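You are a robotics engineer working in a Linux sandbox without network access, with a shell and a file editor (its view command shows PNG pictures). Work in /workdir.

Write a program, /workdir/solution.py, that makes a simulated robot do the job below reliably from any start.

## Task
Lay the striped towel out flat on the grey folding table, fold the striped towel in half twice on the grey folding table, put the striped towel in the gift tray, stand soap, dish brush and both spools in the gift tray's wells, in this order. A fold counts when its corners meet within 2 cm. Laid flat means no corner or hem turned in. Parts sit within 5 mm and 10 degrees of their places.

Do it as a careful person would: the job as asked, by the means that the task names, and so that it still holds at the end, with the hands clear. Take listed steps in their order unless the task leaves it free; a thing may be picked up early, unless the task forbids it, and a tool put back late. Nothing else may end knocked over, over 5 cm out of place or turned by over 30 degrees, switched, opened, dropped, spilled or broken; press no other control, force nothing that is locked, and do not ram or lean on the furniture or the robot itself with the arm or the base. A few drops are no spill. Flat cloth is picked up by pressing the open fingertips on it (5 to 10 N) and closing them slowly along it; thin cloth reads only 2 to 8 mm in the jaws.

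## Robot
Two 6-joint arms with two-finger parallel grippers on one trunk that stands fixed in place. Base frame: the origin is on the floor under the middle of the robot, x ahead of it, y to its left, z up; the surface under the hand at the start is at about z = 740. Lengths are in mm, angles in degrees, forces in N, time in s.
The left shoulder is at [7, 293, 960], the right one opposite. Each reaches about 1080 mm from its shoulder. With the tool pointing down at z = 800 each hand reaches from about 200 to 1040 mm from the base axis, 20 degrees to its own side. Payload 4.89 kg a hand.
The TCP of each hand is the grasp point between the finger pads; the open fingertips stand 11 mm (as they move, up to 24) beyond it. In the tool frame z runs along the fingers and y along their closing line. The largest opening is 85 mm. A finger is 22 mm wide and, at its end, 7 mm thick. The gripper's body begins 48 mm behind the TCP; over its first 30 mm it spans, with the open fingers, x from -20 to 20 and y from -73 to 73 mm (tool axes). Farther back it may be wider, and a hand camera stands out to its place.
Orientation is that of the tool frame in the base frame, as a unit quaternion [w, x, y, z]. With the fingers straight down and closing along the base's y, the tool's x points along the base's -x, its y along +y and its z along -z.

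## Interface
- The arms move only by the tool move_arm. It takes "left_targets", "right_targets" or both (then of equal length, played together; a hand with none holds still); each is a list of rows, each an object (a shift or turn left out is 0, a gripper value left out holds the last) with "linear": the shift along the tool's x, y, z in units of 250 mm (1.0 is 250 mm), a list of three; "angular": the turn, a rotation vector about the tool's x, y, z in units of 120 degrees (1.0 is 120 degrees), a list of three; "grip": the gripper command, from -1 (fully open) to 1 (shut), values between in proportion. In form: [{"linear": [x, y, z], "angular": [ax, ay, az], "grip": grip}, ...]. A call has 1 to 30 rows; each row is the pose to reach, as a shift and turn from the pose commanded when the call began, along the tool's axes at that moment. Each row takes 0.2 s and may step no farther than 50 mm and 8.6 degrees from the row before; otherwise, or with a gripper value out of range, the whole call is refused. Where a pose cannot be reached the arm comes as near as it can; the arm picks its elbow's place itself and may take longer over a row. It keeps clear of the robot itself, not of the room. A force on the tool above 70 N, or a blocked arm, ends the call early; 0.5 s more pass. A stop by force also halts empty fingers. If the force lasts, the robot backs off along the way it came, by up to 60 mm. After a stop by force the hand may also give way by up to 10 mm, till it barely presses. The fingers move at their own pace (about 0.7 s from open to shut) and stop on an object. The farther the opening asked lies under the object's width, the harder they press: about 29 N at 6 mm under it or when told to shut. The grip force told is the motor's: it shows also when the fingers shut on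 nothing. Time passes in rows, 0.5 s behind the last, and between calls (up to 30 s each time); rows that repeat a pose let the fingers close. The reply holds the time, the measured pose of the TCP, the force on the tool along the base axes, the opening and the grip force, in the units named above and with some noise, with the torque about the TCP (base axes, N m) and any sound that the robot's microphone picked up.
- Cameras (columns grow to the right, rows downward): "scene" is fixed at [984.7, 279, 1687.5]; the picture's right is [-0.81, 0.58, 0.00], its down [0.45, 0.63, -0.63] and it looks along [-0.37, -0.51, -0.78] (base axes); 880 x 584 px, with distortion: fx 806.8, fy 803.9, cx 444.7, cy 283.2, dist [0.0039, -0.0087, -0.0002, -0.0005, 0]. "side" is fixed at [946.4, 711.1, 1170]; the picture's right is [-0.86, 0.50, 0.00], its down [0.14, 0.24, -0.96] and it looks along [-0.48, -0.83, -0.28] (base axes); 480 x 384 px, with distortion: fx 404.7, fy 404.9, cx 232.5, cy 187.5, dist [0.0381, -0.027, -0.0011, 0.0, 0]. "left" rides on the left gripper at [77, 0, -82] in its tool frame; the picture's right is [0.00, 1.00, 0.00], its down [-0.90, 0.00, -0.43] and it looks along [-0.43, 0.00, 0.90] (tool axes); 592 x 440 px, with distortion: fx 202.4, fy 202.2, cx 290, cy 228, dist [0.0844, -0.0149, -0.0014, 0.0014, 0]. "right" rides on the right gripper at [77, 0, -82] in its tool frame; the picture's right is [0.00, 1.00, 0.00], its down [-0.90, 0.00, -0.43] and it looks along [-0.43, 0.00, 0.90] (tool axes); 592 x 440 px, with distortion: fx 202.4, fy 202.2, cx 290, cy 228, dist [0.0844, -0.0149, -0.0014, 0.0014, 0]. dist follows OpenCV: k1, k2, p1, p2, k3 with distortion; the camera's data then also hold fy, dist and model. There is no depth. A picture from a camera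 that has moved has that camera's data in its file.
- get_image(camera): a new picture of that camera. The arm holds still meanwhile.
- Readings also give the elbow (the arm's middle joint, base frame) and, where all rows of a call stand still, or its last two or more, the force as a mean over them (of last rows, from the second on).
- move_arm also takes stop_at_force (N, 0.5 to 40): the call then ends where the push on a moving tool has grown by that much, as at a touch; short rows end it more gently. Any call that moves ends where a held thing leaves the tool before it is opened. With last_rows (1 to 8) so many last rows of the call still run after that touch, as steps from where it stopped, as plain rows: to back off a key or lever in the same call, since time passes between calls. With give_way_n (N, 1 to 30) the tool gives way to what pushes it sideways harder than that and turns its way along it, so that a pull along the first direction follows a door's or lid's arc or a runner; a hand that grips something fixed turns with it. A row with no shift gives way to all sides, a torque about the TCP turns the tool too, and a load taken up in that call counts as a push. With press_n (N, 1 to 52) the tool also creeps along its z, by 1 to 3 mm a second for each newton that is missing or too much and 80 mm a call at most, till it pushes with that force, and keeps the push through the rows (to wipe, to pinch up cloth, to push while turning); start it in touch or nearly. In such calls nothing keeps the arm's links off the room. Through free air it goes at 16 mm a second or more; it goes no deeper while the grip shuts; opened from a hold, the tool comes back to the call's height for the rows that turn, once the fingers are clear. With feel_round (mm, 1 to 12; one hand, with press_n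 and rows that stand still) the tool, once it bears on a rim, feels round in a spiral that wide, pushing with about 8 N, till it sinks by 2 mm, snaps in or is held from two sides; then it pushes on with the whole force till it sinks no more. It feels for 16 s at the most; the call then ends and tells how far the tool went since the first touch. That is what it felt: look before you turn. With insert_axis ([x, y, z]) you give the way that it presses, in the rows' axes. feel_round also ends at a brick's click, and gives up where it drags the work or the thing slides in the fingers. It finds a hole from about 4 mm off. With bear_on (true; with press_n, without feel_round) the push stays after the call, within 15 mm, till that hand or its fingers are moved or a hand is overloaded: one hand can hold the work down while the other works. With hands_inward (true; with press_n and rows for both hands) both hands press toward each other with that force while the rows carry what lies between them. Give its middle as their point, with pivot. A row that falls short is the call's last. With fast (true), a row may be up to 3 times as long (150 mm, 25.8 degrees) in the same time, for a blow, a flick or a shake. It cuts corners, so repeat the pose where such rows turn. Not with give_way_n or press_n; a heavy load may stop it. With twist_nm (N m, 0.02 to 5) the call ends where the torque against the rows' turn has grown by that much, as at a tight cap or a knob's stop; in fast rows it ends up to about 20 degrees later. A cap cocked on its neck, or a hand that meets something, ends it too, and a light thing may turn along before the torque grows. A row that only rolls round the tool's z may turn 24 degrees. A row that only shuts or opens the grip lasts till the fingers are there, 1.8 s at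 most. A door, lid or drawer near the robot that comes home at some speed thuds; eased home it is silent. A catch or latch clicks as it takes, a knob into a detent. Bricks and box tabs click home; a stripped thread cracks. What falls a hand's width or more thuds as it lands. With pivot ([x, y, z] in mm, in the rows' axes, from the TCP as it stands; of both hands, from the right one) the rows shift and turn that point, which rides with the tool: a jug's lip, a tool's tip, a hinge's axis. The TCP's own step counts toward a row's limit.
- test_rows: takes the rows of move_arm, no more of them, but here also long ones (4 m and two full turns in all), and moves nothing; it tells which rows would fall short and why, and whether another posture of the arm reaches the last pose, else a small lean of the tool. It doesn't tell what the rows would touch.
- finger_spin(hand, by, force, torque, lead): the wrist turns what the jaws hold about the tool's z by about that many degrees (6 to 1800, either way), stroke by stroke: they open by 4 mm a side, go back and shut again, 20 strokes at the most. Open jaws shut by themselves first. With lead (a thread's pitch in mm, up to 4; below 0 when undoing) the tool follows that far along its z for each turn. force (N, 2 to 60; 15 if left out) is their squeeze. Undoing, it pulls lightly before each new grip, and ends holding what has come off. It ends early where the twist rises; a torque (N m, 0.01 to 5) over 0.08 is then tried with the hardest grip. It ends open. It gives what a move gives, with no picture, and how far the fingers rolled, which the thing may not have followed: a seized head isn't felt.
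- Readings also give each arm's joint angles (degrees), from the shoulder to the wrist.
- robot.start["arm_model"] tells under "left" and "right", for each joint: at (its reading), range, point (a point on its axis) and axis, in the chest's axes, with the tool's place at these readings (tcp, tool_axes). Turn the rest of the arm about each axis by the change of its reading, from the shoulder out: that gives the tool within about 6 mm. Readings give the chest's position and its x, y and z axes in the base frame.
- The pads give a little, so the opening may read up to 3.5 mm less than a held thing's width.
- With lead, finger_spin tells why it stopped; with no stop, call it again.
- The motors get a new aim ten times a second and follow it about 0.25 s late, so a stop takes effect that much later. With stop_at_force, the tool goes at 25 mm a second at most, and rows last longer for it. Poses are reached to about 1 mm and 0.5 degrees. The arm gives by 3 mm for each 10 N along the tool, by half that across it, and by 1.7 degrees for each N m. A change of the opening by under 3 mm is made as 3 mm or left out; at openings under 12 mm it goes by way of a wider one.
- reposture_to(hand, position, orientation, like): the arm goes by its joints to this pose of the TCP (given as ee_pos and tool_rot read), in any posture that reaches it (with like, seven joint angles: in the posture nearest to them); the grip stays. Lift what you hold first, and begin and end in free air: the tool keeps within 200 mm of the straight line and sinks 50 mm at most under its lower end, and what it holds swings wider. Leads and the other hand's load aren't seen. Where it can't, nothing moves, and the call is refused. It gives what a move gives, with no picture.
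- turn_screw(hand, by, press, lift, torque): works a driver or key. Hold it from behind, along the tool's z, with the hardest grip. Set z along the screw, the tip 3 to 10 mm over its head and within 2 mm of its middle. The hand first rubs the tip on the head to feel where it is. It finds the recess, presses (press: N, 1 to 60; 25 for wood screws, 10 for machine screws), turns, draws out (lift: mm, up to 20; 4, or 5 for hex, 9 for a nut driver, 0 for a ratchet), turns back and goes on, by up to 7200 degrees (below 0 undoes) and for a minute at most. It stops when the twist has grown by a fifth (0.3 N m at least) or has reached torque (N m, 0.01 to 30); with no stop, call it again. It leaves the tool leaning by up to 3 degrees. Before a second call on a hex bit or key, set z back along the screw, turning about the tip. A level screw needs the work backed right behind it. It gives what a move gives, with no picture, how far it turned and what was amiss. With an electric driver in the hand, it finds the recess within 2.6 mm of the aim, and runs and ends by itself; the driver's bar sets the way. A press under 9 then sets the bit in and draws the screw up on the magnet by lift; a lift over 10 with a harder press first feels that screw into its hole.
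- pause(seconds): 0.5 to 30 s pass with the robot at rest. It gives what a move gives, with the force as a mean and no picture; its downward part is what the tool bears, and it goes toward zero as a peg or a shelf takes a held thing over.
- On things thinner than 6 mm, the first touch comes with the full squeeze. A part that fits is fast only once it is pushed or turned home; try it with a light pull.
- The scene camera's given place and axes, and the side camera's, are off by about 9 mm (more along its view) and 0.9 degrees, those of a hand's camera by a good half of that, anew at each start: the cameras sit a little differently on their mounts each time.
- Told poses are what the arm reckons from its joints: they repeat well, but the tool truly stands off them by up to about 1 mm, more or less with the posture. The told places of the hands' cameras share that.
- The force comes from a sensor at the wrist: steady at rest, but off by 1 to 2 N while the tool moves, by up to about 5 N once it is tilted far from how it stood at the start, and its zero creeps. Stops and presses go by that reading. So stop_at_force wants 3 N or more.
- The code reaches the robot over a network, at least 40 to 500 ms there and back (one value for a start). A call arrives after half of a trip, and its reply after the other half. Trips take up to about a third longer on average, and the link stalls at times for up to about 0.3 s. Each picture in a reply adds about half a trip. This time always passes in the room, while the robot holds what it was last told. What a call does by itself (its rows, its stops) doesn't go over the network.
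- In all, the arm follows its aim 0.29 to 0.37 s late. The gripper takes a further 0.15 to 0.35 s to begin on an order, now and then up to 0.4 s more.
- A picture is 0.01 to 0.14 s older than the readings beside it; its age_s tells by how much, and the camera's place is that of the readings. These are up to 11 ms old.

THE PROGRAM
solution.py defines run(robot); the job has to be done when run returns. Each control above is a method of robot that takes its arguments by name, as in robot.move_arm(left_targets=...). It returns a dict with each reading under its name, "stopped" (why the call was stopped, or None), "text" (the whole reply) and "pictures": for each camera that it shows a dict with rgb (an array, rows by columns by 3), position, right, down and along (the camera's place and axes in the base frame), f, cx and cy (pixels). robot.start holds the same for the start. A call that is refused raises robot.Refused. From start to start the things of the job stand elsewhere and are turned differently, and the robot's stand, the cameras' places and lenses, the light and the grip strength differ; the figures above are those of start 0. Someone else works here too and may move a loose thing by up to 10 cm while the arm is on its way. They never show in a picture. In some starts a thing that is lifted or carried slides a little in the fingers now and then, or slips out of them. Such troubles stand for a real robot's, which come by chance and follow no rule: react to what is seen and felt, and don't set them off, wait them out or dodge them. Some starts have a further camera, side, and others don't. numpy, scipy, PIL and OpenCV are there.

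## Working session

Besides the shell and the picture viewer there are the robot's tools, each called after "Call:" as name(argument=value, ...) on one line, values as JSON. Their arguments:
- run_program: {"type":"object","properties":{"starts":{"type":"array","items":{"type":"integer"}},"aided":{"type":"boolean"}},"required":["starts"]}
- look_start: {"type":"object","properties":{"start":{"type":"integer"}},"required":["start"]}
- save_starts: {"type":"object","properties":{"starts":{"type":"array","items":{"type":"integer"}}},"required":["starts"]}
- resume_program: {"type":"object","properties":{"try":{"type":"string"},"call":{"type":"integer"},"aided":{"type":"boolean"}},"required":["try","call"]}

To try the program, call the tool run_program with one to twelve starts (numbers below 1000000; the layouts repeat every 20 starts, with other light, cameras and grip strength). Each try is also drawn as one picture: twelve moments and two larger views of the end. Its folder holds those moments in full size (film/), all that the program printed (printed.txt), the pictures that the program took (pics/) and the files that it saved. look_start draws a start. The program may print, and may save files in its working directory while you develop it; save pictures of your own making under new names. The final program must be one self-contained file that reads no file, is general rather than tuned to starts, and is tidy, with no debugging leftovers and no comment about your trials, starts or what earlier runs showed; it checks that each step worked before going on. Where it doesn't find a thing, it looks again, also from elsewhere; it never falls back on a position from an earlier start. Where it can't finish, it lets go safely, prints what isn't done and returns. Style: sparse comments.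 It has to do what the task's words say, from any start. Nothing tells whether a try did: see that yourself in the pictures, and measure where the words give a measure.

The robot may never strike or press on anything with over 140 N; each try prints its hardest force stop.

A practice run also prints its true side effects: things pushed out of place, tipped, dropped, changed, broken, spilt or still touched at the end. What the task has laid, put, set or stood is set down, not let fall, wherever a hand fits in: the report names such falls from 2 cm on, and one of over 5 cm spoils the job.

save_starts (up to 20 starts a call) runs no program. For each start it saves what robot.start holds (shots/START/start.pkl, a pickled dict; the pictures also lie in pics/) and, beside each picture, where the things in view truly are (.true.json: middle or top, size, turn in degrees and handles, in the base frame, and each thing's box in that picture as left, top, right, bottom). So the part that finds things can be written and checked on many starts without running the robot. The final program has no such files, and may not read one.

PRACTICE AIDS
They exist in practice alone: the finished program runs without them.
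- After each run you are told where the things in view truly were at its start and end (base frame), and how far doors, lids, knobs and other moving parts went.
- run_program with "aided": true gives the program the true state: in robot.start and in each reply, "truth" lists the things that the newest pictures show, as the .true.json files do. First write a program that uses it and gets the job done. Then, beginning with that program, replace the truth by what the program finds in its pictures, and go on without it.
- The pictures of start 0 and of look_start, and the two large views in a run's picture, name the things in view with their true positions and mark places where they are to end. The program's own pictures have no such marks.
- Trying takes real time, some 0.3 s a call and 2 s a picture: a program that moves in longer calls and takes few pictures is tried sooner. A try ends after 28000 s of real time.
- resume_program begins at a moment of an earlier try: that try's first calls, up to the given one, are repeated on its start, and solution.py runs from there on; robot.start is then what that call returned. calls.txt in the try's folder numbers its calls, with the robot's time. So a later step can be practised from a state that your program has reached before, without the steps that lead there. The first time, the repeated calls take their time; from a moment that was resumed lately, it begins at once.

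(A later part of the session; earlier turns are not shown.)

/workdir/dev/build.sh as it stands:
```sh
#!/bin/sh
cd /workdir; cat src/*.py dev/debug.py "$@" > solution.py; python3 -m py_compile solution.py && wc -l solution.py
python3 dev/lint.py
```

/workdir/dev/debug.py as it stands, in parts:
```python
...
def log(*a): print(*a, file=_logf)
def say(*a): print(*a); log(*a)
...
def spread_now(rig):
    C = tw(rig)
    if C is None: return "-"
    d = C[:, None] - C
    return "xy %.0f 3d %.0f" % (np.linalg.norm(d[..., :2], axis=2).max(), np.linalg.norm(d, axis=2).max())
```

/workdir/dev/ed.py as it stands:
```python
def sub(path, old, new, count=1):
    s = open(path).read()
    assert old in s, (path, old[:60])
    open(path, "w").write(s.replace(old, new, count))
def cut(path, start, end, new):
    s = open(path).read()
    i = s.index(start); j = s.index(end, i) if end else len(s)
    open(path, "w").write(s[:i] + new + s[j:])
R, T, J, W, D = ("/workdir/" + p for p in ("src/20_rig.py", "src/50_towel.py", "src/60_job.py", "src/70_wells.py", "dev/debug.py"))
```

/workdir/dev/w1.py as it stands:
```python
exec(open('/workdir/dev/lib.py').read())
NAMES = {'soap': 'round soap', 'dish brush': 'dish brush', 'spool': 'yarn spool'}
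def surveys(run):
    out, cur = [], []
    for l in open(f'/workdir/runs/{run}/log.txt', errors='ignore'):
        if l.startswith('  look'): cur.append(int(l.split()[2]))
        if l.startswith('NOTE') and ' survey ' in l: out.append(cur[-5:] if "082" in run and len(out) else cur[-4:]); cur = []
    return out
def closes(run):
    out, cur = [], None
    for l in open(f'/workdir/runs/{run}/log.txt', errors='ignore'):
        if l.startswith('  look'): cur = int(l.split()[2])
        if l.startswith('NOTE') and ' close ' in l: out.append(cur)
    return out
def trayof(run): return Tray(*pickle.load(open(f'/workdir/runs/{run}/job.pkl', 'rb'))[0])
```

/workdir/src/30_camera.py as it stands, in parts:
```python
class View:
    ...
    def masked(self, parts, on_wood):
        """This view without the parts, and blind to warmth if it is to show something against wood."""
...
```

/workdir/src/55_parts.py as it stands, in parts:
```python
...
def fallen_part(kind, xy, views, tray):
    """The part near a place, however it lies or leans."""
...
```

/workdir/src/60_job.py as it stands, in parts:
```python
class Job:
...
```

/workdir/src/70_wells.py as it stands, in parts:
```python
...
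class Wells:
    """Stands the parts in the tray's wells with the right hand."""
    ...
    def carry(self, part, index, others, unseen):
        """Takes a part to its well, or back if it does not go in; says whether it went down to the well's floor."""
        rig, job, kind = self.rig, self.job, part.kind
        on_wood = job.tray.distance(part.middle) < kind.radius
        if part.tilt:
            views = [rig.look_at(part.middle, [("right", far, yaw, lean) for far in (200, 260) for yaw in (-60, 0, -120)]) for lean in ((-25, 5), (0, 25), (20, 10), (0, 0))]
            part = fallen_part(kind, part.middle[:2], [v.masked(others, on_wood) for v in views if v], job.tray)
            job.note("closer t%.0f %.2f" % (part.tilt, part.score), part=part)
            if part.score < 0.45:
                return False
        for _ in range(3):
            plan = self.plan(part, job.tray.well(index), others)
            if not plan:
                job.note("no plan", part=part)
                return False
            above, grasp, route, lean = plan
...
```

```bash
cd /workdir && sed -n 300,570p src/60_job.py
```

```text
            if held:
                rig.move({"right": moved(first, 25 * Z)}, {"right": aside}, pace=25)
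                for second in seconds:
                    rig.move({"left": moved(second, 50 * Z, second[6])}, hold=3)
                    if self.pinch({"left": (second, (0, 0))}, 7, thick=True):
                        self.note("unfold second %.1f" % rig.width("left"))
                        self.stretch_and_lay(1)
                        break
            self.put_down()
            if held:
                return

    def close_ups(self, places, level=TABLE + 2):
        """The cloth round each of the places as seen from close above; None where no hand gets there."""
        rig, found = self.rig, [None] * len(places)
        for pair in np.argsort([p[0] for p in places]).reshape(-1, 2):
            hands = dict(zip(HANDS, sorted(pair, key=lambda i: -places[i][1])))
            goals = {h: rig.view_pose(h, at_height(places[i], level), 165) for h, i in hands.items()}
            if rig.clearance(goals, skip=1) > 15:
                rig.travel(TABLE + 60, **goals)
                views = {i: rig.look(h) for h, i in hands.items()}
            else:
                views = {i: rig.look_at(at_height(places[i], level), [(k, 165, 0, (lean, 0)) for lean in (0, -20, 20) for k in (h, HANDS[h == "left"])])
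                         for h, i in hands.items()}
            for i, view in views.items():
                found[i] = view and Cloth([view], places[i], 100, step=1, level=level)
        return found

    def smooth(self, sheet, slack):
        """Strokes the open towel flat and square; gives its corners or None, and whether a corner is caught under it."""
        # A slight shear this way brings the lower layer of the first fold out to the far hem, where it has to be pinched.
        ring = sheet - np.outer((0, 5, 5, 0), X[:2])
        full = np.linalg.norm(ring[:, None] - ring, axis=2)
        cuts, shortfalls = np.full(4, np.inf), np.full((4, 4), np.inf)
        for _ in range(10):
            cloths = self.close_ups(ring)
            seen = [cloth and next((c for c in cloth.corners() if c.score > 0.8 and length(c.xy - p) < 45 and c.inward @ (sheet.mean(0) - p) > 60), None)
                    for cloth, p in zip(cloths, sheet)]
            whole = [i for i, c in enumerate(seen) if c and c.whole]
            if None in cloths or not whole:
                break
            sheet = sheet + np.median([seen[i].xy - sheet[i] for i in whole], axis=0)
            ring = np.array([c.xy if i in whole else p for i, (c, p) in enumerate(zip(seen, sheet))])
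            short = np.triu(full - np.linalg.norm(ring[:, None] - ring, axis=2)) - 3 * np.isfinite(shortfalls)
            self.note("smooth %s whole %s" % (short[np.triu_indices(4, 1)].round(), whole))
            inner = ring + 12 * np.array([unit(sheet.mean(0) - p) for p in ring])
            if len(whole) < 4:
                gaps = {i: min(cloths[i].points - ring[i], key=length, default=vec(99, 0)) for i in set(range(4)) - set(whole)}
                i, cut = max(gaps.items(), key=lambda g: length(g[1]))
                self.note("flap %d %s" % (i, cut))
                if length(cut) > min(36, 0.75 * cuts[i] - 1):
                    return None, cuts[i] < np.inf
                cuts[i] = length(cut)
                way = unit(cut + (inner[i] - ring[i]) / 2)
                flap = (2 * length(cut) + 8) * way
                done = self.stroke([ring[i] + flap, ring[i] + 240 * unit(way + unit(inner[i] - ring[i]))], [-flap - 4 * way, vec(0, 0)], 4)
            elif short.max() > slack:
                pair = np.unravel_index(short.argmax(), short.shape)
                if short.max() > 0.8 * shortfalls[pair]:
                    return None, short.max() > 6
                shortfalls[pair] = short.max()
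                apart = (short.max() / 2 + 6) * unit(ring[pair[0]] - ring[pair[1]])
                done = self.stroke(inner[list(pair)], [apart, -apart])
            else:
                pack = Pack(self.see_towel())
                widths = [np.ptp(pack.extent(1, u)) - WIDE for u in np.linspace(pack.low[0] + 25, pack.high[0] - 25, 9)]
                lengths = [np.ptp(pack.extent(0, v, 32)) - LONG for v in np.linspace(pack.low[1] + 45, pack.high[1] - 45, 4)]
                self.note("edges %s %s" % (np.round(widths), np.round(lengths)))
                return ring if min(widths) > -10 and min(lengths) > -16 else None, False
            if not done:
                break
        return None, False

    def see_pack(self, near, level, seek=True):
        """The folded towel from straight above; it is sought if it does not lie near the place."""
        for attempt in range(3):
            view = self.rig.look_at(at_height(near, level), [(h, 290, 0, (lean, 0)) for lean in (0, -20) for h in HANDS[::-1]])
            cloth = view and Cloth([view], near, 220, self.off_table, 1, level)
            pack = Pack(cloth) if cloth and cloth.area > 4000 else None
            if not seek or (pack and length(pack.middle - near) < 25):
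                break
            points = (cloth if pack else self.see_towel()).points
            near = (points.min(0) + points.max(0)) / 2
        return pack

    @staticmethod
    def lay_path(hold, end, toward, hang, lean, floor=TABLE):
        """Poses that lift a towel which hangs by `hang`, drag it down along `toward` and end at `end`."""
        middle, across = np.mean([p[:2] for p in hold.values()], axis=0), vec(-toward[1], toward[0])
        spin = wrap(4 * (bearing(toward) - next(iter(hold.values()))[3])) / 4
        path = [{h: pose(at_height(p, floor + hang + 60), p[3]) for h, p in hold.items()}]
        for back, height, tilt in ((hang + 140, hang + 48, 0), (hang + 70, hang + 20, 0), (hang - 32, hang - 20, 0.3), (30, 52, 0.9), (0, 35, 1)):
            path.append({h: pose(at_height(end - back * toward + (turn(Z, spin)[:2, :2] @ (p[:2] - middle) @ across) * across, floor + height),
                                 p[3] + spin, tilt * lean * toward) for h, p in hold.items()})
        return path

    def fold_long(self, ring, opening=38):
        """Pinches the middle line, lifts the towel so that its halves hang together, and lays it over; gives where it lies."""
        rig, options, toward, line = self.rig, [], -Y[:2], unit(ring[2:].mean(0) - ring[:2].mean(0))
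        places = [ring[:2].mean(0) + 15 * line, ring[2:].mean(0) - 15 * line]
        for hands, x, shift, *turns in product(permutations(HANDS), (620, 570), (0, 40), (0, -180, 180), (0, -180, 180)):
            hold = {h: pose(at_height(p, TABLE + 40), wrap(2 * bearing(line)) / 2 + t, opening=opening) for h, p, t in zip(hands, places, turns)}
            centre = vec(max(x, self.middle[0]), self.middle[1] + shift)
            path = self.lay_path(hold, centre + (LONG / 4 - 7) * toward, toward, (LONG - opening) / 2 + 5, 40)
            path.append({h: moved(p, -45 * axes_of(p)[:, 2]) for h, p in path[-1].items()})
            room = rig.clearance(hold, *path, skip=1, enough=3)
            cost = 620 - x + shift + sum(abs(p[3]) for p in hold.values())
            options.append((min(room, 30) - cost / 20 if room > 3 else -np.inf, hold, path, centre))
        room, hold, path, centre = max(options, key=lambda o: o[0])
        if room > -np.inf and min(self.tray.distance(places)) > opening / 2 + 15:
            rig.travel(**{h: moved(p, 50 * Z, opening) for h, p in hold.items()})
            if self.pinch({h: (p, (0, 0)) for h, p in hold.items()}):
                if not rig.move(*path[:2], pace=25, hold=8) and min(map(rig.width, HANDS)) > 0.8 and not rig.move(*path[2:-1], pace=22):
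                    rig.grip(left=24, right=24)
                    rig.move(path[-1], pace=15)
        self.put_down()
        return centre

    def top_corner(self, guess, level, reach=30):
        view = self.rig.look_at(at_height(guess.at(10, 10), level), [(h, 165, 0, (lean, 0)) for lean in (0, -20, 20) for h in HANDS])
        if not view:
            raise Trouble("a corner of the towel is out of sight")
        corner = Cloth([view], guess.at(20, 40), 100, self.off_table, 1, level).top_corner(guess, reach)
        self.note("top", mark=corner)
        return corner

    def take_corners(self, corners, grasps):
        """Pinches both layers at each of the corners, more widely where one stayed behind; gives how much cloth each hand has gathered."""
        rig, gathered = self.rig, {}
        rig.travel(TABLE + 90, **{h: moved(p, 35 * Z, p[6]) for h, p in grasps.items()})
        for force, draw in ((6, 11.5), (8, 6), (10, 6)):
            self.pinch({h: (p, (p[6] / 2 - draw) * corners[h].inward) for h, p in grasps.items()}, force, thick=True)
            self.note("pinched %s" % [round(rig.width(h), 1) for h in corners])
            gathered.update({h: p[6] for h, p in grasps.items()})
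            thin = {h: -corners[h].inward for h in grasps if rig.width(h) < (3.6 if h == "left" else 2.8)}
            if not thin:
                return gathered
            opening = max(gathered.values())
            self.unpinch(thin, opening)
            grasps = {h: moved(rig.aim[h], at_height(-way, 20), opening + 2) for h, way in thin.items()}
            rig.move({h: moved(rig.aim[h], 20 * Z) for h in thin}, grasps, hold=2)

    def turn_over(self, loose, goals):
        """Turns the loose corners over onto their goals; gives how far the pinch has drawn the towel."""
        rig, seen = self.rig, goals["left"]
        grasps = {h: pose(at_height(c.at(12, 22.5), TABLE + 40), bearing(c.along), opening=40) for h, c in loose.items()}
        gathered = {h: p[6] for h, p in grasps.items()}

        def arc(shift, lean):
            ends = {h: pose(at_height(c.at(12, gathered[h] - 3) + shift, TABLE + 40), bearing(c.along)) for h, c in goals.items()}
            return [{h: tipped(at_height(p, TABLE + z), p[3], -tilt * lean * goals[h].inward) for h in HANDS for p in [grasps[h] + k * (ends[h] - grasps[h])]}
                    for k, z, tilt in ((0.14, 45, 0), (0.3, 72, 0.1), (0.45, 85, 0.3), (0.75, 66, 0.75), (1, 26, 1))]

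        lean = next((k for k in (50, 42, 34, 25) if rig.clearance(grasps, *arc(0, k), skip=1, enough=3) > 3), None)
        gathered = lean and self.take_corners(loose, grasps)
        if not gathered:
            raise Trouble("the folded towel could not be taken by its corners")
        if rig.move(*arc(0, lean)[:3], pace=18):
            rig.move(arc(0, lean)[2], pace=18)
        now = Cloth([rig.look("left")], seen.at(20, 40), 100, step=1, level=TABLE + 9).top_corner(seen, 22)
        self.note("flight %s lean %d" % ([round(rig.width(h), 1) for h in loose], lean), mark=now)
        shift, slipped = now.xy - seen.xy if now.score > 0.55 else 8 * seen.inward, rig.width("left") < 3.3
        if rig.move(*arc(shift, lean)[3:], pace=15, hold=1):
            rig.move(arc(shift, lean)[-1], pace=15, hold=1)
        rig.grip(left=24, right=24)
        back = {h: moved(rig.aim[h], -30 * axes_of(rig.aim[h])[:, 2]) for h in HANDS}
        rig.move(back, pace=10)
        rig.move({h: pose(at_height(p[:2] + 25 * goals[h].inward, TABLE + 125), p[3]) for h, p in back.items()})
        if slipped:
            raise Trouble("a layer slipped out of the fingers in the second fold")
        return shift

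    def fold_across(self, pack, slack):
        """Checks the first fold and turns the far half onto the near one; gives the packet if it has landed true."""
        goals, loose = ({h: self.top_corner(pack.corner(int(h == "left"), far), TABLE + 7, 20) for h in HANDS} for far in (0, 1))
        near, far = goals["left"], loose["left"]
        excess = [2 * length(c["left"].xy - c["right"].xy) + 4 - LONG for c in (goals, loose)]
        under = [vec(e if c.overhang[0] < 3 else -c.overhang[0], d.overhang[1] - c.overhang[1]) for e, c, d in zip(excess, (near, far), (far, near))]
        self.note("fold1 size %s excess %s under %s" % (pack.size, np.round(excess), np.round(under).tolist()))
        if min(near.score, far.score) < 0.7 or max(map(length, under)) > slack + 1 or abs(length(near.xy - far.xy) - WIDE) > 12:
            raise Trouble("the corners do not meet after the first fold")
        shift = self.turn_over(loose, goals)
        pack = self.see_pack(near.at(98, 66) + shift, TABLE + 13)
        self.note("turned landing %s" % (pack and pack.size.round().tolist()))
        if not self.is_packet(pack):
            raise Trouble("a layer stayed behind in the second fold")
        return pack

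    @staticmethod
    def is_packet(pack):
        return pack is not None and abs(pack.size[0] - 198) < 16 and abs(pack.size[1] - 116) < 25

    def carry_packet(self, pack, to_bay=False, grip=63):
        """Takes the packet by its last crease, one finger on it and one beside it, so that its hems hang straight, and lays it down."""
        place, toward, floor = (self.tray.bay(), self.tray.turn[:2, 0], Tray.FLOOR) if to_bay else (self.rest, X[:2], TABLE)
        rig, opening, inward = self.rig, grip + 10, -pack.across
        spots = {h: pack.at(pack.low[0] + pack.size[0] / 2 + 76 * SIDE[h], pack.low[1] + 133 - grip + opening / 2) for h in HANDS}
        hold = {h: pose(at_height(p, TABLE + 40), bearing(-inward) - 90 * SIDE[h], opening=opening) for h, p in spots.items()}
        held = {h: moved(p, at_height(opening / 2 * inward, 0)) for h, p in hold.items()}
        for back, lean in product((136, 116), (0, 12, 24, -12)):
            # The hems trail over the tray's rim, which keeps them from being tucked under.
            path = self.lay_path(held, place + (69 - grip) * toward, toward, 139 - grip, 0, floor)
            path = [{h: moved(p, 30 * Z) for h, p in path[0].items()}] + [{h: moved(p, at_height(-b * toward, rise)) + pose(0 * Z, 0, k * lean * toward, 0) for h, p in path[-1].items()}
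                                                   for b, rise, k in ((back, 126, 1), (back, 66, 1), (86, 44, 0.8), (36, 14, 0.3), (0, 0, 0))]
            if rig.clearance(hold, *path, skip=1, enough=0) > 0 and rig.clearance({"left": moved(path[1]["left"], 15 * X)}, skip=1) > -np.inf:
                break
        else:
            raise Trouble("the towel cannot be carried from where it lies")
        self.note("stow drag %d lean %d" % (back, lean))
        rig.travel(**{h: moved(p, 50 * Z, opening) for h, p in hold.items()})
        if self.pinch({h: (p, opening / 2 * inward) for h, p in hold.items()}, thick=True):
            self.note("stow pinched")
            if not (rig.move(path[0], pace=25, hold=3) or rig.move(*path[1:3], pace=30, hold=3) or rig.move(*path[3:], pace=22)):
                self.unpinch({h: toward for h in HANDS}, grip - 4)
                rig.move({h: moved(rig.aim[h], 90 * Z) for h in HANDS})
        self.put_down()

    def put_down(self):
        """Lowers whatever cloth the hands still hold, opens them and lifts them clear."""
        rig = self.rig
        holding = [h for h in HANDS if rig.aim[h][6] < 12 and rig.width(h) > 0.8 and rig.aim[h][2] > TABLE + 70]
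        if holding:
            rig.move({h: moved(rig.aim[h], (TABLE + 70 - rig.aim[h][2]) * Z) for h in holding}, pace=35)
        rig.grip(**{h: max(50, rig.aim[h][6]) for h in HANDS})
        low = {h: p for h, p in rig.aim.items() if p[2] < TABLE + 125}
        if low:
            rig.move({h: pose(at_height(p, TABLE + 130), p[3]) for h, p in low.items()})

    def neat(self, pack, level, slack):
        """Whether the packet's corners lie together."""
        if not self.is_packet(pack):
            self.note("judge none %s" % (pack and pack.size))
            return False
        corner = self.top_corner(pack.corner(1, 0), level, 25)
        self.note("judge %.2f size %s overhang %s" % (corner.score, pack.size, corner.overhang))
        return corner.score > 0.85 and length(corner.overhang) < slack + 1.5

    def stowed(self, slack):
        """Whether the packet lies within the bay with its corners together."""
        pack = self.see_pack(self.tray.bay(), TABLE + 15, seek=False)
        if not self.neat(pack, TABLE + 16, slack):
            return False
        depth = self.tray.depth_in_bay(pack.at(*np.array(list(product(*zip(pack.low, (pack.high[0], pack.low[1] + 128))))).T)).min()
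        self.note("bay depth %.0f" % depth)
        return depth > -4

    def place_towel(self, attempt):
        """One go at the towel, from however it lies to the bay."""
        slack = 13 + attempt / 4
        if attempt:
            self.check_tray()
            self.unfold()
        pack = self.see_pack(self.fold_long(self.flatten()), TABLE + 5)
        if not pack or np.abs(pack.size - (LONG / 2, WIDE)).max() > 25:
            raise Trouble("the first fold is uneven")
        self.carry_packet(self.fold_across(pack, slack))
        pack = self.see_pack(self.rest, TABLE + 10)
        if not self.neat(pack, TABLE + 12, slack):
            raise Trouble("the towel's corners do not meet")
        self.check_tray()
        self.carry_packet(pack, to_bay=True)
        if not self.stowed(slack):
            raise Trouble("the towel does not lie neatly in the tray")

    def note(self, *a, **k):
        pass
```

```bash
cd /workdir && cat dev/e29.py | head -60; cat dev/e22.py; cat /tmp/e.py
```

```text
class Cap(Exception): pass
def run(robot):
    k = variant(4)
    job = Job(robot); rig = job.rig
    succeeds(job, job.survey_room, 0)
    with open("job.pkl", "wb") as f: pickle.dump((job.tray.place, rig.mounts, rig.wall, job.edge, job.middle, rig.aim), f)
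    job.parts_mode = True
    rng = np.random.default_rng(int(os.getcwd().split("start")[-1]))
    w = Wells(job); dl = w.insert; todo = [SOAP, BRUSH, SPOOL] if k else [BRUSH, SPOOL]
    def insert(kind, index, route, lean):
        if kind in todo:
            todo.remove(kind)
            p = route[-1]; off = rng.uniform(4, 48)
            if k == 0:
                q = moved(p, vec(110, 0, 12)); rig.move({"right": q}); q[4:6] = (lean + 45) * heading(p[3] + 180) if lean < 10 else (lean - 50) * heading(p[3] + 180); q[2] = TABLE + 62
                if rig.clearance({"right": q}) > 0: rig.move({"right": q})
                else: log("no tilt")
            else: rig.move({"right": moved(p, off * X)})
            rig.grip(right=2 * kind.radius + 14); log("NOTE dropped", kind.name, k and round(off))
            return False
        return dl(kind, index, route, lean)
    w.insert = insert
    sv = w.survey
    def survey(c):
        if rig.state["clock"] > 560: raise Cap
        return sv(c)
    w.survey = survey
    try:
        ok = any(succeeds(job, w.fill, a) for a in range(3))
    except Cap: ok = "time cap"
    rig.retreat(); say("END %.0f" % rig.state["clock"], ok)
def run(robot):
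    global FACE, OPEN
    FACE, OPEN = ((5, 46), (4, 42))[variant(2)]
    job = Job(robot); rig = job.rig; fl = job.note; t0 = time.time()
    def note(tag, *a, **kw):
        if tag.startswith("flatten") and (rig.state["clock"] > CAP or time.time() - t0 > REAL): raise StopIteration
        fl(tag, *a, **kw)
        if tag.startswith("judge"): say("%.0f" % rig.state["clock"], spread_now(rig))
    job.note = note
    succeeds(job, job.survey_room, 0)
    with open("job.pkl", "wb") as f: pickle.dump((job.tray.place, rig.mounts, rig.wall, job.edge, job.middle, rig.aim), f)
    try:
        for attempt in range(9):
            ok = succeeds(job, job.place_towel, min(attempt, 1))
            if ok: say("OK")
            if rig.state["clock"] > CAP - 120 or time.time() - t0 > REAL - 300: break
    except StopIteration: say("time cap")
CAP, REAL = 750, 1900
FACE = OPEN = 0
exec(open('/workdir/dev/w1.py').read())
K={'round soap':SOAP,'dish brush':BRUSH,'yarn spool':SPOOL}
cases=[('082_start%d'%s,ks) for s,ks in ((238,(2,3,4)),(242,(1,2)),(227,(-1,-2)),(232,(-1,-2,-3)),(239,(-1,-2)),(241,(-1,-2,-3)),(244,(-1,-2)),(245,(-1,-2)))]+[('081_start227',(3,6)),('081_start231',(9,10)),('081_start232',(0,1))]
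for run,ks in cases[int(sys.argv[1])::2]:
  for k in ks:
    idx=surveys(run)[k]; vs=[runview(run,i) for i in idx]; tray=trayof(run)
    T={tuple(o['centre']):o for v in vs for o in v.truth if o['name'] in K}
    seated=[Part(K[o['name']],o['centre']) for o in T.values() if tray.distance(o['centre'])==0 and o.get('tilt',0)<3]
    t=time.time(); loose=[]
    for kind in (SOAP,BRUSH,SPOOL):
        loose+=find_parts(kind,1+(kind is SPOOL)-sum(p.kind is kind for p in seated),vs,tray,seated+loose,True)
    out=[]
    for p in loose:
        o=min(T.values(),key=lambda o:length(o['centre']-p.middle))
        if o.get('tilt',0) or p.tilt or p.score<0.8: out.append('%s %s t%.0f/%d %.2f'%(p.kind.name[:4],(o['centre']-p.middle).round(),p.tilt,o.get('tilt',0),p.score))
    print(run[9:],k,'%.1fs'%(time.time()-t),len(seated)+len(loose),*out,sep=' | ')
```

```bash
cd /workdir && python3 - <<'E'
exec(open('/workdir/dev/ed.py').read())
sub(W,"""            part = fallen_part(kind, part.middle[:2], [v.masked(others, on_wood) for v in views if v], job.tray)
""","""            views = [v.masked(others, on_wood) for v in views if v]
            first = fallen_part(kind, part.middle[:2], views, job.tray)
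            part = max(first, fallen_part(kind, first.middle[:2], views, job.tray), key=lambda p: p.score)
""")
E
cat > dev/e30.py <<'E'
class Cap(Exception): pass
_place, _fill, _run, _flatten = Job.place_towel, Wells.fill, run, Job.flatten
CAP = 1350
def place(s, attempt):
    if attempt == 0:
        with open("job.pkl", "wb") as f: pickle.dump((s.tray.place, s.rig.mounts, s.rig.wall, s.edge, s.middle, s.rig.aim), f)
    if s.rig.state["clock"] > CAP: raise Cap
    try: _place(s, attempt)
    finally: log("ATTEMPT", attempt, "%.0f" % s.rig.state["clock"], spread_now(s.rig))
    say("TOWEL OK", attempt, "%.0f" % s.rig.state["clock"], spread_now(s.rig))
def fill(s, attempt):
    s.job.parts_mode = True
    _fill(s, attempt)
    say("WELLS OK %.0f" % s.rig.state["clock"], spread_now(s.rig))
_fl = Job.note
def note(s, tag, *a, **kw):
    if tag.startswith("flatten") and s.rig.state["clock"] > CAP + 200: raise Cap
    _fl(s, tag, *a, **kw)
Job.place_towel, Wells.fill, Job.note = place, fill, note
def run(robot):
    try: _run(robot)
    except Cap: say("time cap")
E
sh dev/build.sh dev/e30.py; cp -r src src_bak_083
```

```text
1759 solution.py
```

Call:
run_program(starts=[260,261,262,263,264,265,266,267,268,269,270,271], aided=true)

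```text
start 260: the program ran to its end; ended at 922 s after 429 calls; force stops 0; side effects: none; picture: runs/083_start260/film.png
truly, at the start (base frame, mm): striped towel middle [558.0, -15.0, 760.0], its own corners [[542.0, 93.0, 741.0], [626.0, -5.0, 741.0], [462.0, -39.0, 741.0], [627.0, 32.0, 744.0]], 19% lying open; grey folding table top [688.0, 53.0, 740.0], turned -90.0 degrees; gift tray top [508.0, -312.0, 745.0], turned -90.0 degrees; round soap middle [530.0, -500.0, 757.0], turned -119.0 degrees; dish brush middle [844.0, -483.0, 771.0], turned 74.0 degrees; yarn spool middle [667.0, -541.0, 765.0], turned -45.0 degrees; yarn spool middle [864.0, -356.0, 765.0], turned -21.0 degrees; gift tray middle [542.0, -312.0, 752.0], turned -90.0 degrees
truly, at the end (base frame, mm): striped towel middle [505.0, -310.0, 752.0], its own corners [[450.0, -215.0, 752.0], [450.0, -223.0, 746.0], [451.0, -213.0, 758.0], [450.0, -210.0, 755.0]], 23% lying open; grey folding table top [688.0, 53.0, 740.0], turned -90.0 degrees; gift tray top [507.0, -313.0, 745.0], turned -90.0 degrees; round soap middle [628.0, -227.0, 762.0], turned -149.0 degrees; dish brush middle [629.0, -296.0, 776.0], turned 74.0 degrees; yarn spool middle [629.0, -355.0, 770.0], turned -44.0 degrees; yarn spool middle [630.0, -408.0, 770.0], turned -21.0 degrees; gift tray middle [541.0, -313.0, 752.0], turned -90.0 degrees
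truly, parts that move: right window handle turns from 0 (shut) to 90 (open) degrees: 0 at the start, 0 to 0 on the way, 0 at the end
TOWEL OK 0 720 xy 12 3d 16
WELLS OK 918 xy 13 3d 16
Done.

start 261: the program ran to its end; ended at 1026 s after 528 calls; force stops 0; side effects: none; picture: runs/083_start261/film.png
truly, at the start (base frame, mm): striped towel middle [583.0, 37.0, 765.0], its own corners [[544.0, 165.0, 741.0], [637.0, 73.0, 741.0], [491.0, -15.0, 760.0], [664.0, 56.0, 741.0]], 21% lying open; grey folding table top [738.0, 103.0, 740.0], turned -90.0 degrees; gift tray top [558.0, -262.0, 745.0], turned -90.0 degrees; round soap middle [782.0, -385.0, 757.0], turned -3.0 degrees; dish brush middle [697.0, -489.0, 771.0], turned 167.0 degrees; yarn spool middle [509.0, -518.0, 765.0], turned 41.0 degrees; yarn spool middle [568.0, -480.0, 765.0], turned 11.0 degrees; gift tray middle [592.0, -262.0, 752.0], turned -90.0 degrees
truly, at the end (base frame, mm): striped towel middle [557.0, -271.0, 751.0], its own corners [[490.0, -180.0, 746.0], [490.0, -180.0, 748.0], [489.0, -180.0, 750.0], [503.0, -177.0, 752.0]], 24% lying open; grey folding table top [738.0, 103.0, 740.0], turned -90.0 degrees; gift tray top [558.0, -272.0, 745.0], turned -91.0 degrees; round soap middle [683.0, -189.0, 762.0], turned -34.0 degrees; dish brush middle [680.0, -259.0, 776.0], turned 156.0 degrees; yarn spool middle [679.0, -318.0, 770.0], turned 41.0 degrees; yarn spool middle [677.0, -371.0, 770.0], turned 11.0 degrees; gift tray middle [592.0, -273.0, 752.0], turned -91.0 degrees
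Setback: the towel's corners do not meet.
TOWEL OK 1 784 xy 14 3d 15
WELLS OK 1024 xy 14 3d 15
Done.

start 262: the program ran to its end; ended at 1574 s after 835 calls; force stops 0; side effects: none; picture: runs/083_start262/film.png
truly, at the start (base frame, mm): striped towel middle [537.0, 15.0, 762.0], its own corners [[460.0, 127.0, 741.0], [566.0, 61.0, 741.0], [478.0, -38.0, 756.0], [626.0, 54.0, 742.0]], 22% lying open; grey folding table top [688.0, 53.0, 740.0], turned -90.0 degrees; gift tray top [508.0, -312.0, 745.0], turned -90.0 degrees; round soap middle [749.0, -568.0, 757.0], turned 105.0 degrees; dish brush middle [601.0, -586.0, 771.0], turned -84.0 degrees; yarn spool middle [527.0, -500.0, 765.0], turned -33.0 degrees; yarn spool middle [893.0, -324.0, 765.0], turned -30.0 degrees; gift tray middle [542.0, -312.0, 752.0], turned -90.0 degrees
truly, at the end (base frame, mm): striped towel middle [552.0, 72.0, 743.0], its own corners [[429.0, 273.0, 746.0], [427.0, -115.0, 755.0], [678.0, -128.0, 747.0], [686.0, 256.0, 741.0]], 96% lying open; grey folding table top [688.0, 53.0, 740.0], turned -90.0 degrees; gift tray top [508.0, -312.0, 745.0], turned -90.0 degrees; round soap middle [749.0, -568.0, 757.0], turned 105.0 degrees; dish brush middle [601.0, -586.0, 771.0], turned -84.0 degrees; yarn spool middle [527.0, -500.0, 765.0], turned -33.0 degrees; yarn spool middle [893.0, -324.0, 765.0], turned -30.0 degrees; gift tray middle [542.0, -312.0, 752.0], turned -90.0 degrees; yellow baby jumper middle [878.0, 429.0, 765.0], its own corners (two of the hem, then the upper outer ends) [[837.0, 500.0, 742.0], [944.0, 318.0, 745.0], [929.0, 458.0, 744.0], [921.0, 457.0, 741.0]], the middle of its top edge [915.0, 485.0, 755.0],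 21% lying open
Setback: the towel's corners do not meet.
time cap

start 263: the program ran to its end; ended at 541 s after 406 calls; force stops 0; side effects: none; picture: runs/083_start263/film.png
truly, at the start (base frame, mm): striped towel middle [665.0, 2.0, 764.0], its own corners [[622.0, 120.0, 741.0], [712.0, 42.0, 741.0], [582.0, -105.0, 763.0], [713.0, 42.0, 743.0]], 25% lying open; grey folding table top [788.0, 103.0, 740.0], turned -90.0 degrees; gift tray top [608.0, -262.0, 745.0], turned -90.0 degrees; round soap middle [809.0, -458.0, 757.0], turned 72.0 degrees; dish brush middle [586.0, -489.0, 771.0], turned -163.0 degrees; yarn spool middle [507.0, -483.0, 765.0], turned -162.0 degrees; yarn spool middle [728.0, -487.0, 765.0], turned -148.0 degrees; gift tray middle [642.0, -262.0, 752.0], turned -90.0 degrees
truly, at the end (base frame, mm): striped towel middle [639.0, 134.0, 742.0], its own corners [[510.0, -65.0, 741.0], [503.0, 327.0, 744.0], [766.0, 334.0, 741.0], [778.0, -61.0, 741.0]], 99% lying open; grey folding table top [788.0, 103.0, 740.0], turned -90.0 degrees; gift tray top [608.0, -262.0, 745.0], turned -90.0 degrees; round soap middle [809.0, -458.0, 757.0], turned 72.0 degrees; dish brush middle [586.0, -489.0, 771.0], turned -163.0 degrees; yarn spool middle [507.0, -483.0, 765.0], turned -162.0 degrees; yarn spool middle [728.0, -487.0, 765.0], turned -148.0 degrees; gift tray middle [642.0, -262.0, 752.0], turned -90.0 degrees; folded baby jumper middle [623.0, 655.0, 802.0], turned -90.0 degrees; folded baby jumper middle [624.0, 651.0, 777.0], turned -89.0 degrees; folded baby jumper middle [628.0, 655.0, 752.0], turned -91.0 degrees
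Setback: the first fold is uneven.
Setback: the first fold is uneven.
Setback: the first fold is uneven.
Setback: the first fold is uneven.
Setback: the first fold is uneven.
Setback: the first fold is uneven.
Setback: the first fold is uneven.
Setback: the first fold is uneven.
Setback: the first fold is uneven.
Setback: the first fold is uneven.
Setback: the first fold is uneven.
Setback: the first fold is uneven.
Not done: folding the towel and laying it in the tray; standing the parts in their wells.

start 264: the program ran to its end; ended at 1622 s after 787 calls; force stops 0; side effects: none; picture: runs/083_start264/film.png
truly, at the start (base frame, mm): striped towel middle [488.0, 21.0, 760.0], its own corners [[451.0, 143.0, 741.0], [535.0, 71.0, 741.0], [397.0, -31.0, 762.0], [589.0, 65.0, 741.0]], 27% lying open; grey folding table top [688.0, 103.0, 740.0], turned -90.0 degrees; gift tray top [508.0, -262.0, 745.0], turned -90.0 degrees; round soap middle [760.0, -429.0, 757.0], turned 94.0 degrees; dish brush middle [665.0, -501.0, 771.0], turned 72.0 degrees; yarn spool middle [390.0, -474.0, 765.0], turned 177.0 degrees; yarn spool middle [509.0, -494.0, 765.0], turned 98.0 degrees; gift tray middle [542.0, -262.0, 752.0], turned -90.0 degrees
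truly, at the end (base frame, mm): striped towel middle [619.0, 134.0, 744.0], its own corners [[696.0, -42.0, 752.0], [691.0, 288.0, 751.0], [510.0, 339.0, 747.0], [504.0, -48.0, 748.0]], 79% lying open; grey folding table top [688.0, 103.0, 740.0], turned -90.0 degrees; gift tray top [508.0, -262.0, 745.0], turned -90.0 degrees; round soap middle [760.0, -429.0, 757.0], turned 94.0 degrees; dish brush middle [665.0, -501.0, 771.0], turned 72.0 degrees; yarn spool middle [390.0, -474.0, 765.0], turned 177.0 degrees; yarn spool middle [509.0, -494.0, 765.0], turned 98.0 degrees; yellow baby jumper middle [878.0, 479.0, 765.0], its own corners (two of the hem, then the upper outer ends) [[837.0, 550.0, 742.0], [944.0, 368.0, 745.0], [929.0, 508.0, 744.0], [921.0, 507.0, 741.0]], the middle of its top edge [915.0, 535.0, 755.0], 21% lying open; gift tray middle [542.0, -262.0, 752.0], turned -90.0 degrees
Setback: the towel's corners do not meet.
Setback: a layer slipped out of the fingers in the second fold.
time cap

start 265: the program ran to its end; ended at 760 s after 372 calls; force stops 0; side effects: none; picture: runs/083_start265/film.png
truly, at the start (base frame, mm): striped towel middle [613.0, 53.0, 764.0], its own corners [[554.0, 149.0, 741.0], [664.0, 82.0, 741.0], [523.0, -2.0, 741.0], [615.0, 147.0, 763.0]], 19% lying open; grey folding table top [738.0, 103.0, 740.0], turned -90.0 degrees; gift tray top [558.0, -262.0, 745.0], turned -90.0 degrees; round soap middle [822.0, -435.0, 757.0], turned 140.0 degrees; dish brush middle [583.0, -441.0, 771.0], turned -10.0 degrees; yarn spool middle [517.0, -545.0, 765.0], turned -147.0 degrees; yarn spool middle [750.0, -428.0, 765.0], turned -102.0 degrees; gift tray middle [592.0, -262.0, 752.0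], turned -90.0 degrees
truly, at the end (base frame, mm): striped towel middle [550.0, -259.0, 752.0], its own corners [[488.0, -162.0, 747.0], [488.0, -166.0, 746.0], [500.0, -164.0, 757.0], [489.0, -169.0, 750.0]], 23% lying open; grey folding table top [738.0, 103.0, 740.0], turned -90.0 degrees; gift tray top [558.0, -262.0, 745.0], turned -90.0 degrees; round soap middle [681.0, -176.0, 762.0], turned 132.0 degrees; dish brush middle [681.0, -245.0, 776.0], turned -10.0 degrees; yarn spool middle [681.0, -306.0, 770.0], turned -147.0 degrees; yarn spool middle [680.0, -359.0, 770.0], turned -100.0 degrees; gift tray middle [592.0, -262.0, 752.0], turned -90.0 degrees
TOWEL OK 0 560 xy 12 3d 16
WELLS OK 756 xy 12 3d 16
Done.

start 266: the program ran to its end; ended at 493 s after 260 calls; force stops 0; side effects: none; picture: runs/083_start266/film.png
truly, at the start (base frame, mm): striped towel middle [473.0, 77.0, 766.0], its own corners [[435.0, 194.0, 741.0], [527.0, 121.0, 741.0], [378.0, -21.0, 753.0], [488.0, 140.0, 786.0]], 21% lying open; grey folding table top [688.0, 103.0, 740.0], turned -90.0 degrees; gift tray top [508.0, -262.0, 745.0], turned -90.0 degrees; round soap middle [685.0, -525.0, 757.0], turned 175.0 degrees; dish brush middle [557.0, -495.0, 771.0], turned 165.0 degrees; yarn spool middle [424.0, -516.0, 765.0], turned 87.0 degrees; yarn spool middle [372.0, -435.0, 765.0], turned -117.0 degrees; gift tray middle [542.0, -262.0, 752.0], turned -90.0 degrees
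truly, at the end (base frame, mm): striped towel middle [499.0, -260.0, 751.0], its own corners [[435.0, -166.0, 747.0], [436.0, -169.0, 746.0], [451.0, -165.0, 755.0], [437.0, -167.0, 758.0]], 25% lying open; grey folding table top [688.0, 103.0, 740.0], turned -90.0 degrees; gift tray top [508.0, -262.0, 745.0], turned -90.0 degrees; round soap middle [630.0, -177.0, 762.0], turned 114.0 degrees; dish brush middle [631.0, -246.0, 776.0], turned 105.0 degrees; yarn spool middle [629.0, -358.0, 770.0], turned 86.0 degrees; yarn spool middle [630.0, -306.0, 770.0], turned -117.0 degrees; gift tray middle [542.0, -262.0, 752.0], turned -90.0 degrees
TOWEL OK 0 331 xy 16 3d 18
WELLS OK 491 xy 16 3d 18
Done.

start 267: the program ran to its end; ended at 515 s after 246 calls; force stops 0; side effects: none; picture: runs/083_start267/film.png
truly, at the start (base frame, mm): striped towel middle [447.0, 17.0, 761.0], its own corners [[352.0, 93.0, 741.0], [469.0, 75.0, 741.0], [401.0, -38.0, 755.0], [473.0, 103.0, 742.0]], 24% lying open; grey folding table top [638.0, 53.0, 740.0], turned -90.0 degrees; gift tray top [458.0, -312.0, 745.0], turned -90.0 degrees; round soap middle [598.0, -587.0, 757.0], turned -42.0 degrees; dish brush middle [496.0, -564.0, 771.0], turned 122.0 degrees; yarn spool middle [387.0, -500.0, 765.0], turned -5.0 degrees; yarn spool middle [768.0, -408.0, 765.0], turned 103.0 degrees; gift tray middle [492.0, -312.0, 752.0], turned -90.0 degrees
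truly, at the end (base frame, mm): striped towel middle [450.0, -309.0, 751.0], its own corners [[390.0, -215.0, 749.0], [398.0, -219.0, 746.0], [405.0, -212.0, 754.0], [389.0, -214.0, 755.0]], 24% lying open; grey folding table top [638.0, 53.0, 740.0], turned -90.0 degrees; gift tray top [458.0, -312.0, 745.0], turned -90.0 degrees; round soap middle [580.0, -227.0, 762.0], turned -42.0 degrees; dish brush middle [581.0, -296.0, 776.0], turned 122.0 degrees; yarn spool middle [581.0, -355.0, 770.0], turned -5.0 degrees; yarn spool middle [581.0, -409.0, 770.0], turned 103.0 degrees; gift tray middle [492.0, -312.0, 752.0], turned -90.0 degrees
TOWEL OK 0 347 xy 15 3d 15
WELLS OK 512 xy 16 3d 16
Done.

start 268: the program ran to its end; ended at 1360 s after 638 calls; force stops 0; side effects: none; picture: runs/083_start268/film.png
truly, at the start (base frame, mm): striped towel middle [596.0, 103.0, 760.0], its own corners [[502.0, 185.0, 741.0], [617.0, 165.0, 741.0], [560.0, 25.0, 741.0], [629.0, 169.0, 742.0]], 25% lying open; grey folding table top [738.0, 103.0, 740.0], turned -90.0 degrees; gift tray top [558.0, -262.0, 745.0], turned -90.0 degrees; round soap middle [700.0, -461.0, 757.0], turned 89.0 degrees; dish brush middle [625.0, -488.0, 771.0], turned 24.0 degrees; yarn spool middle [537.0, -507.0, 765.0], turned 150.0 degrees; yarn spool middle [459.0, -421.0, 765.0], turned 4.0 degrees; gift tray middle [592.0, -262.0, 752.0], turned -90.0 degrees
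truly, at the end (base frame, mm): striped towel middle [550.0, -261.0, 752.0], its own corners [[505.0, -167.0, 759.0], [489.0, -172.0, 763.0], [488.0, -162.0, 750.0], [490.0, -165.0, 748.0]], 24% lying open; grey folding table top [738.0, 103.0, 740.0], turned -90.0 degrees; gift tray top [558.0, -262.0, 745.0], turned -90.0 degrees; round soap middle [680.0, -176.0, 762.0], turned 58.0 degrees; dish brush middle [681.0, -245.0, 776.0], turned -34.0 degrees; yarn spool middle [681.0, -358.0, 770.0], turned 150.0 degrees; yarn spool middle [681.0, -306.0, 770.0], turned 5.0 degrees; gift tray middle [592.0, -262.0, 752.0], turned -90.0 degrees
Setback: the towel's corners do not meet.
TOWEL OK 1 1189 xy 18 3d 20
WELLS OK 1357 xy 18 3d 20
Done.

start 269: the program ran to its end; ended at 1600 s after 751 calls; force stops 0; side effects: none; picture: runs/083_start269/film.png
truly, at the start (base frame, mm): striped towel middle [579.0, -20.0, 762.0], its own corners [[502.0, 84.0, 741.0], [603.0, 45.0, 741.0], [506.0, -117.0, 747.0], [662.0, 24.0, 741.0]], 23% lying open; grey folding table top [738.0, 103.0, 740.0], turned -90.0 degrees; gift tray top [558.0, -262.0, 745.0], turned -90.0 degrees; round soap middle [860.0, -472.0, 757.0], turned 157.0 degrees; dish brush middle [774.0, -472.0, 771.0], turned 66.0 degrees; yarn spool middle [621.0, -457.0, 765.0], turned -164.0 degrees; yarn spool middle [426.0, -507.0, 765.0], turned -87.0 degrees; gift tray middle [592.0, -262.0, 752.0], turned -90.0 degrees
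truly, at the end (base frame, mm): striped towel middle [581.0, 125.0, 747.0], its own corners [[517.0, 216.0, 753.0], [533.0, 215.0, 750.0], [521.0, 219.0, 741.0], [520.0, 220.0, 742.0]], 23% lying open; grey folding table top [738.0, 103.0, 740.0], turned -90.0 degrees; gift tray top [558.0, -262.0, 745.0], turned -90.0 degrees; round soap middle [860.0, -472.0, 757.0], turned 157.0 degrees; dish brush middle [774.0, -472.0, 771.0], turned 66.0 degrees; yarn spool middle [621.0, -457.0, 765.0], turned -164.0 degrees; yarn spool middle [426.0, -507.0, 765.0], turned -87.0 degrees; gift tray middle [592.0, -262.0, 752.0], turned -90.0 degrees
Setback: the towel's corners do not meet.
Setback: the towel's corners do not meet.
time cap

start 270: the program ran to its end; ended at 719 s after 600 calls; force stops 0; side effects: none; picture: runs/083_start270/film.png
truly, at the start (base frame, mm): striped towel middle [679.0, 23.0, 763.0], its own corners [[588.0, 102.0, 741.0], [705.0, 80.0, 741.0], [634.0, -40.0, 750.0], [679.0, 106.0, 749.0]], 24% lying open; grey folding table top [788.0, 103.0, 740.0], turned -90.0 degrees; gift tray top [608.0, -262.0, 745.0], turned -90.0 degrees; round soap middle [721.0, -454.0, 757.0], turned -1.0 degrees; dish brush middle [634.0, -450.0, 771.0], turned 141.0 degrees; yarn spool middle [476.0, -424.0, 765.0], turned 78.0 degrees; yarn spool middle [817.0, -415.0, 765.0], turned 93.0 degrees; gift tray middle [642.0, -262.0, 752.0], turned -90.0 degrees
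truly, at the end (base frame, mm): striped towel middle [643.0, 130.0, 742.0], its own corners [[774.0, 328.0, 741.0], [778.0, -65.0, 745.0], [514.0, -69.0, 741.0], [508.0, 327.0, 741.0]], 99% lying open; grey folding table top [788.0, 103.0, 740.0], turned -90.0 degrees; gift tray top [608.0, -262.0, 745.0], turned -90.0 degrees; round soap middle [721.0, -454.0, 757.0], turned -1.0 degrees; dish brush middle [634.0, -450.0, 771.0], turned 141.0 degrees; yarn spool middle [476.0, -424.0, 765.0], turned 78.0 degrees; yarn spool middle [817.0, -415.0, 765.0], turned 93.0 degrees; gift tray middle [642.0, -262.0, 752.0], turned -90.0 degrees; folded baby jumper middle [623.0, 655.0, 802.0], turned -90.0 degrees; folded baby jumper middle [624.0, 651.0, 777.0], turned -89.0 degrees; folded baby jumper middle [628.0, 655.0, 752.0], turned -91.0 degrees
truly, parts that move: right window handle turns from 0 (shut) to 90 (open) degrees: 0 at the start, 0 to 0 on the way, 0 at the end
Setback: the first fold is uneven.
Setback: the first fold is uneven.
Setback: the first fold is uneven.
Setback: the first fold is uneven.
Setback: the first fold is uneven.
Setback: the first fold is uneven.
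Setback: the first fold is uneven.
Setback: the first fold is uneven.
Setback: the first fold is uneven.
Setback: the first fold is uneven.
Setback: the first fold is uneven.
Setback: the first fold is uneven.
Not done: folding the towel and laying it in the tray; standing the parts in their wells.

start 271: the program ran to its end; ended at 486 s after 259 calls; force stops 0; side effects: none; picture: runs/083_start271/film.png
truly, at the start (base frame, mm): striped towel middle [518.0, 6.0, 762.0], its own corners [[488.0, 132.0, 741.0], [568.0, 45.0, 741.0], [446.0, -28.0, 750.0], [547.0, 80.0, 774.0]], 25% lying open; grey folding table top [688.0, 103.0, 740.0], turned -90.0 degrees; gift tray top [508.0, -262.0, 745.0], turned -90.0 degrees; round soap middle [736.0, -474.0, 757.0], turned -164.0 degrees; dish brush middle [517.0, -532.0, 771.0], turned -169.0 degrees; yarn spool middle [383.0, -456.0, 765.0], turned 178.0 degrees; yarn spool middle [502.0, -453.0, 765.0], turned -135.0 degrees; gift tray middle [542.0, -262.0, 752.0], turned -90.0 degrees
truly, at the end (base frame, mm): striped towel middle [501.0, -261.0, 751.0], its own corners [[440.0, -164.0, 748.0], [449.0, -168.0, 746.0], [452.0, -164.0, 753.0], [437.0, -167.0, 749.0]], 23% lying open; grey folding table top [688.0, 103.0, 740.0], turned -90.0 degrees; gift tray top [508.0, -262.0, 745.0], turned -90.0 degrees; round soap middle [630.0, -177.0, 762.0], turned 137.0 degrees; dish brush middle [632.0, -247.0, 776.0], turned 132.0 degrees; yarn spool middle [631.0, -305.0, 770.0], turned 178.0 degrees; yarn spool middle [632.0, -357.0, 770.0], turned -135.0 degrees; gift tray middle [542.0, -262.0, 752.0], turned -90.0 degrees
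TOWEL OK 0 322 xy 15 3d 16
WELLS OK 484 xy 15 3d 16
Done.
```

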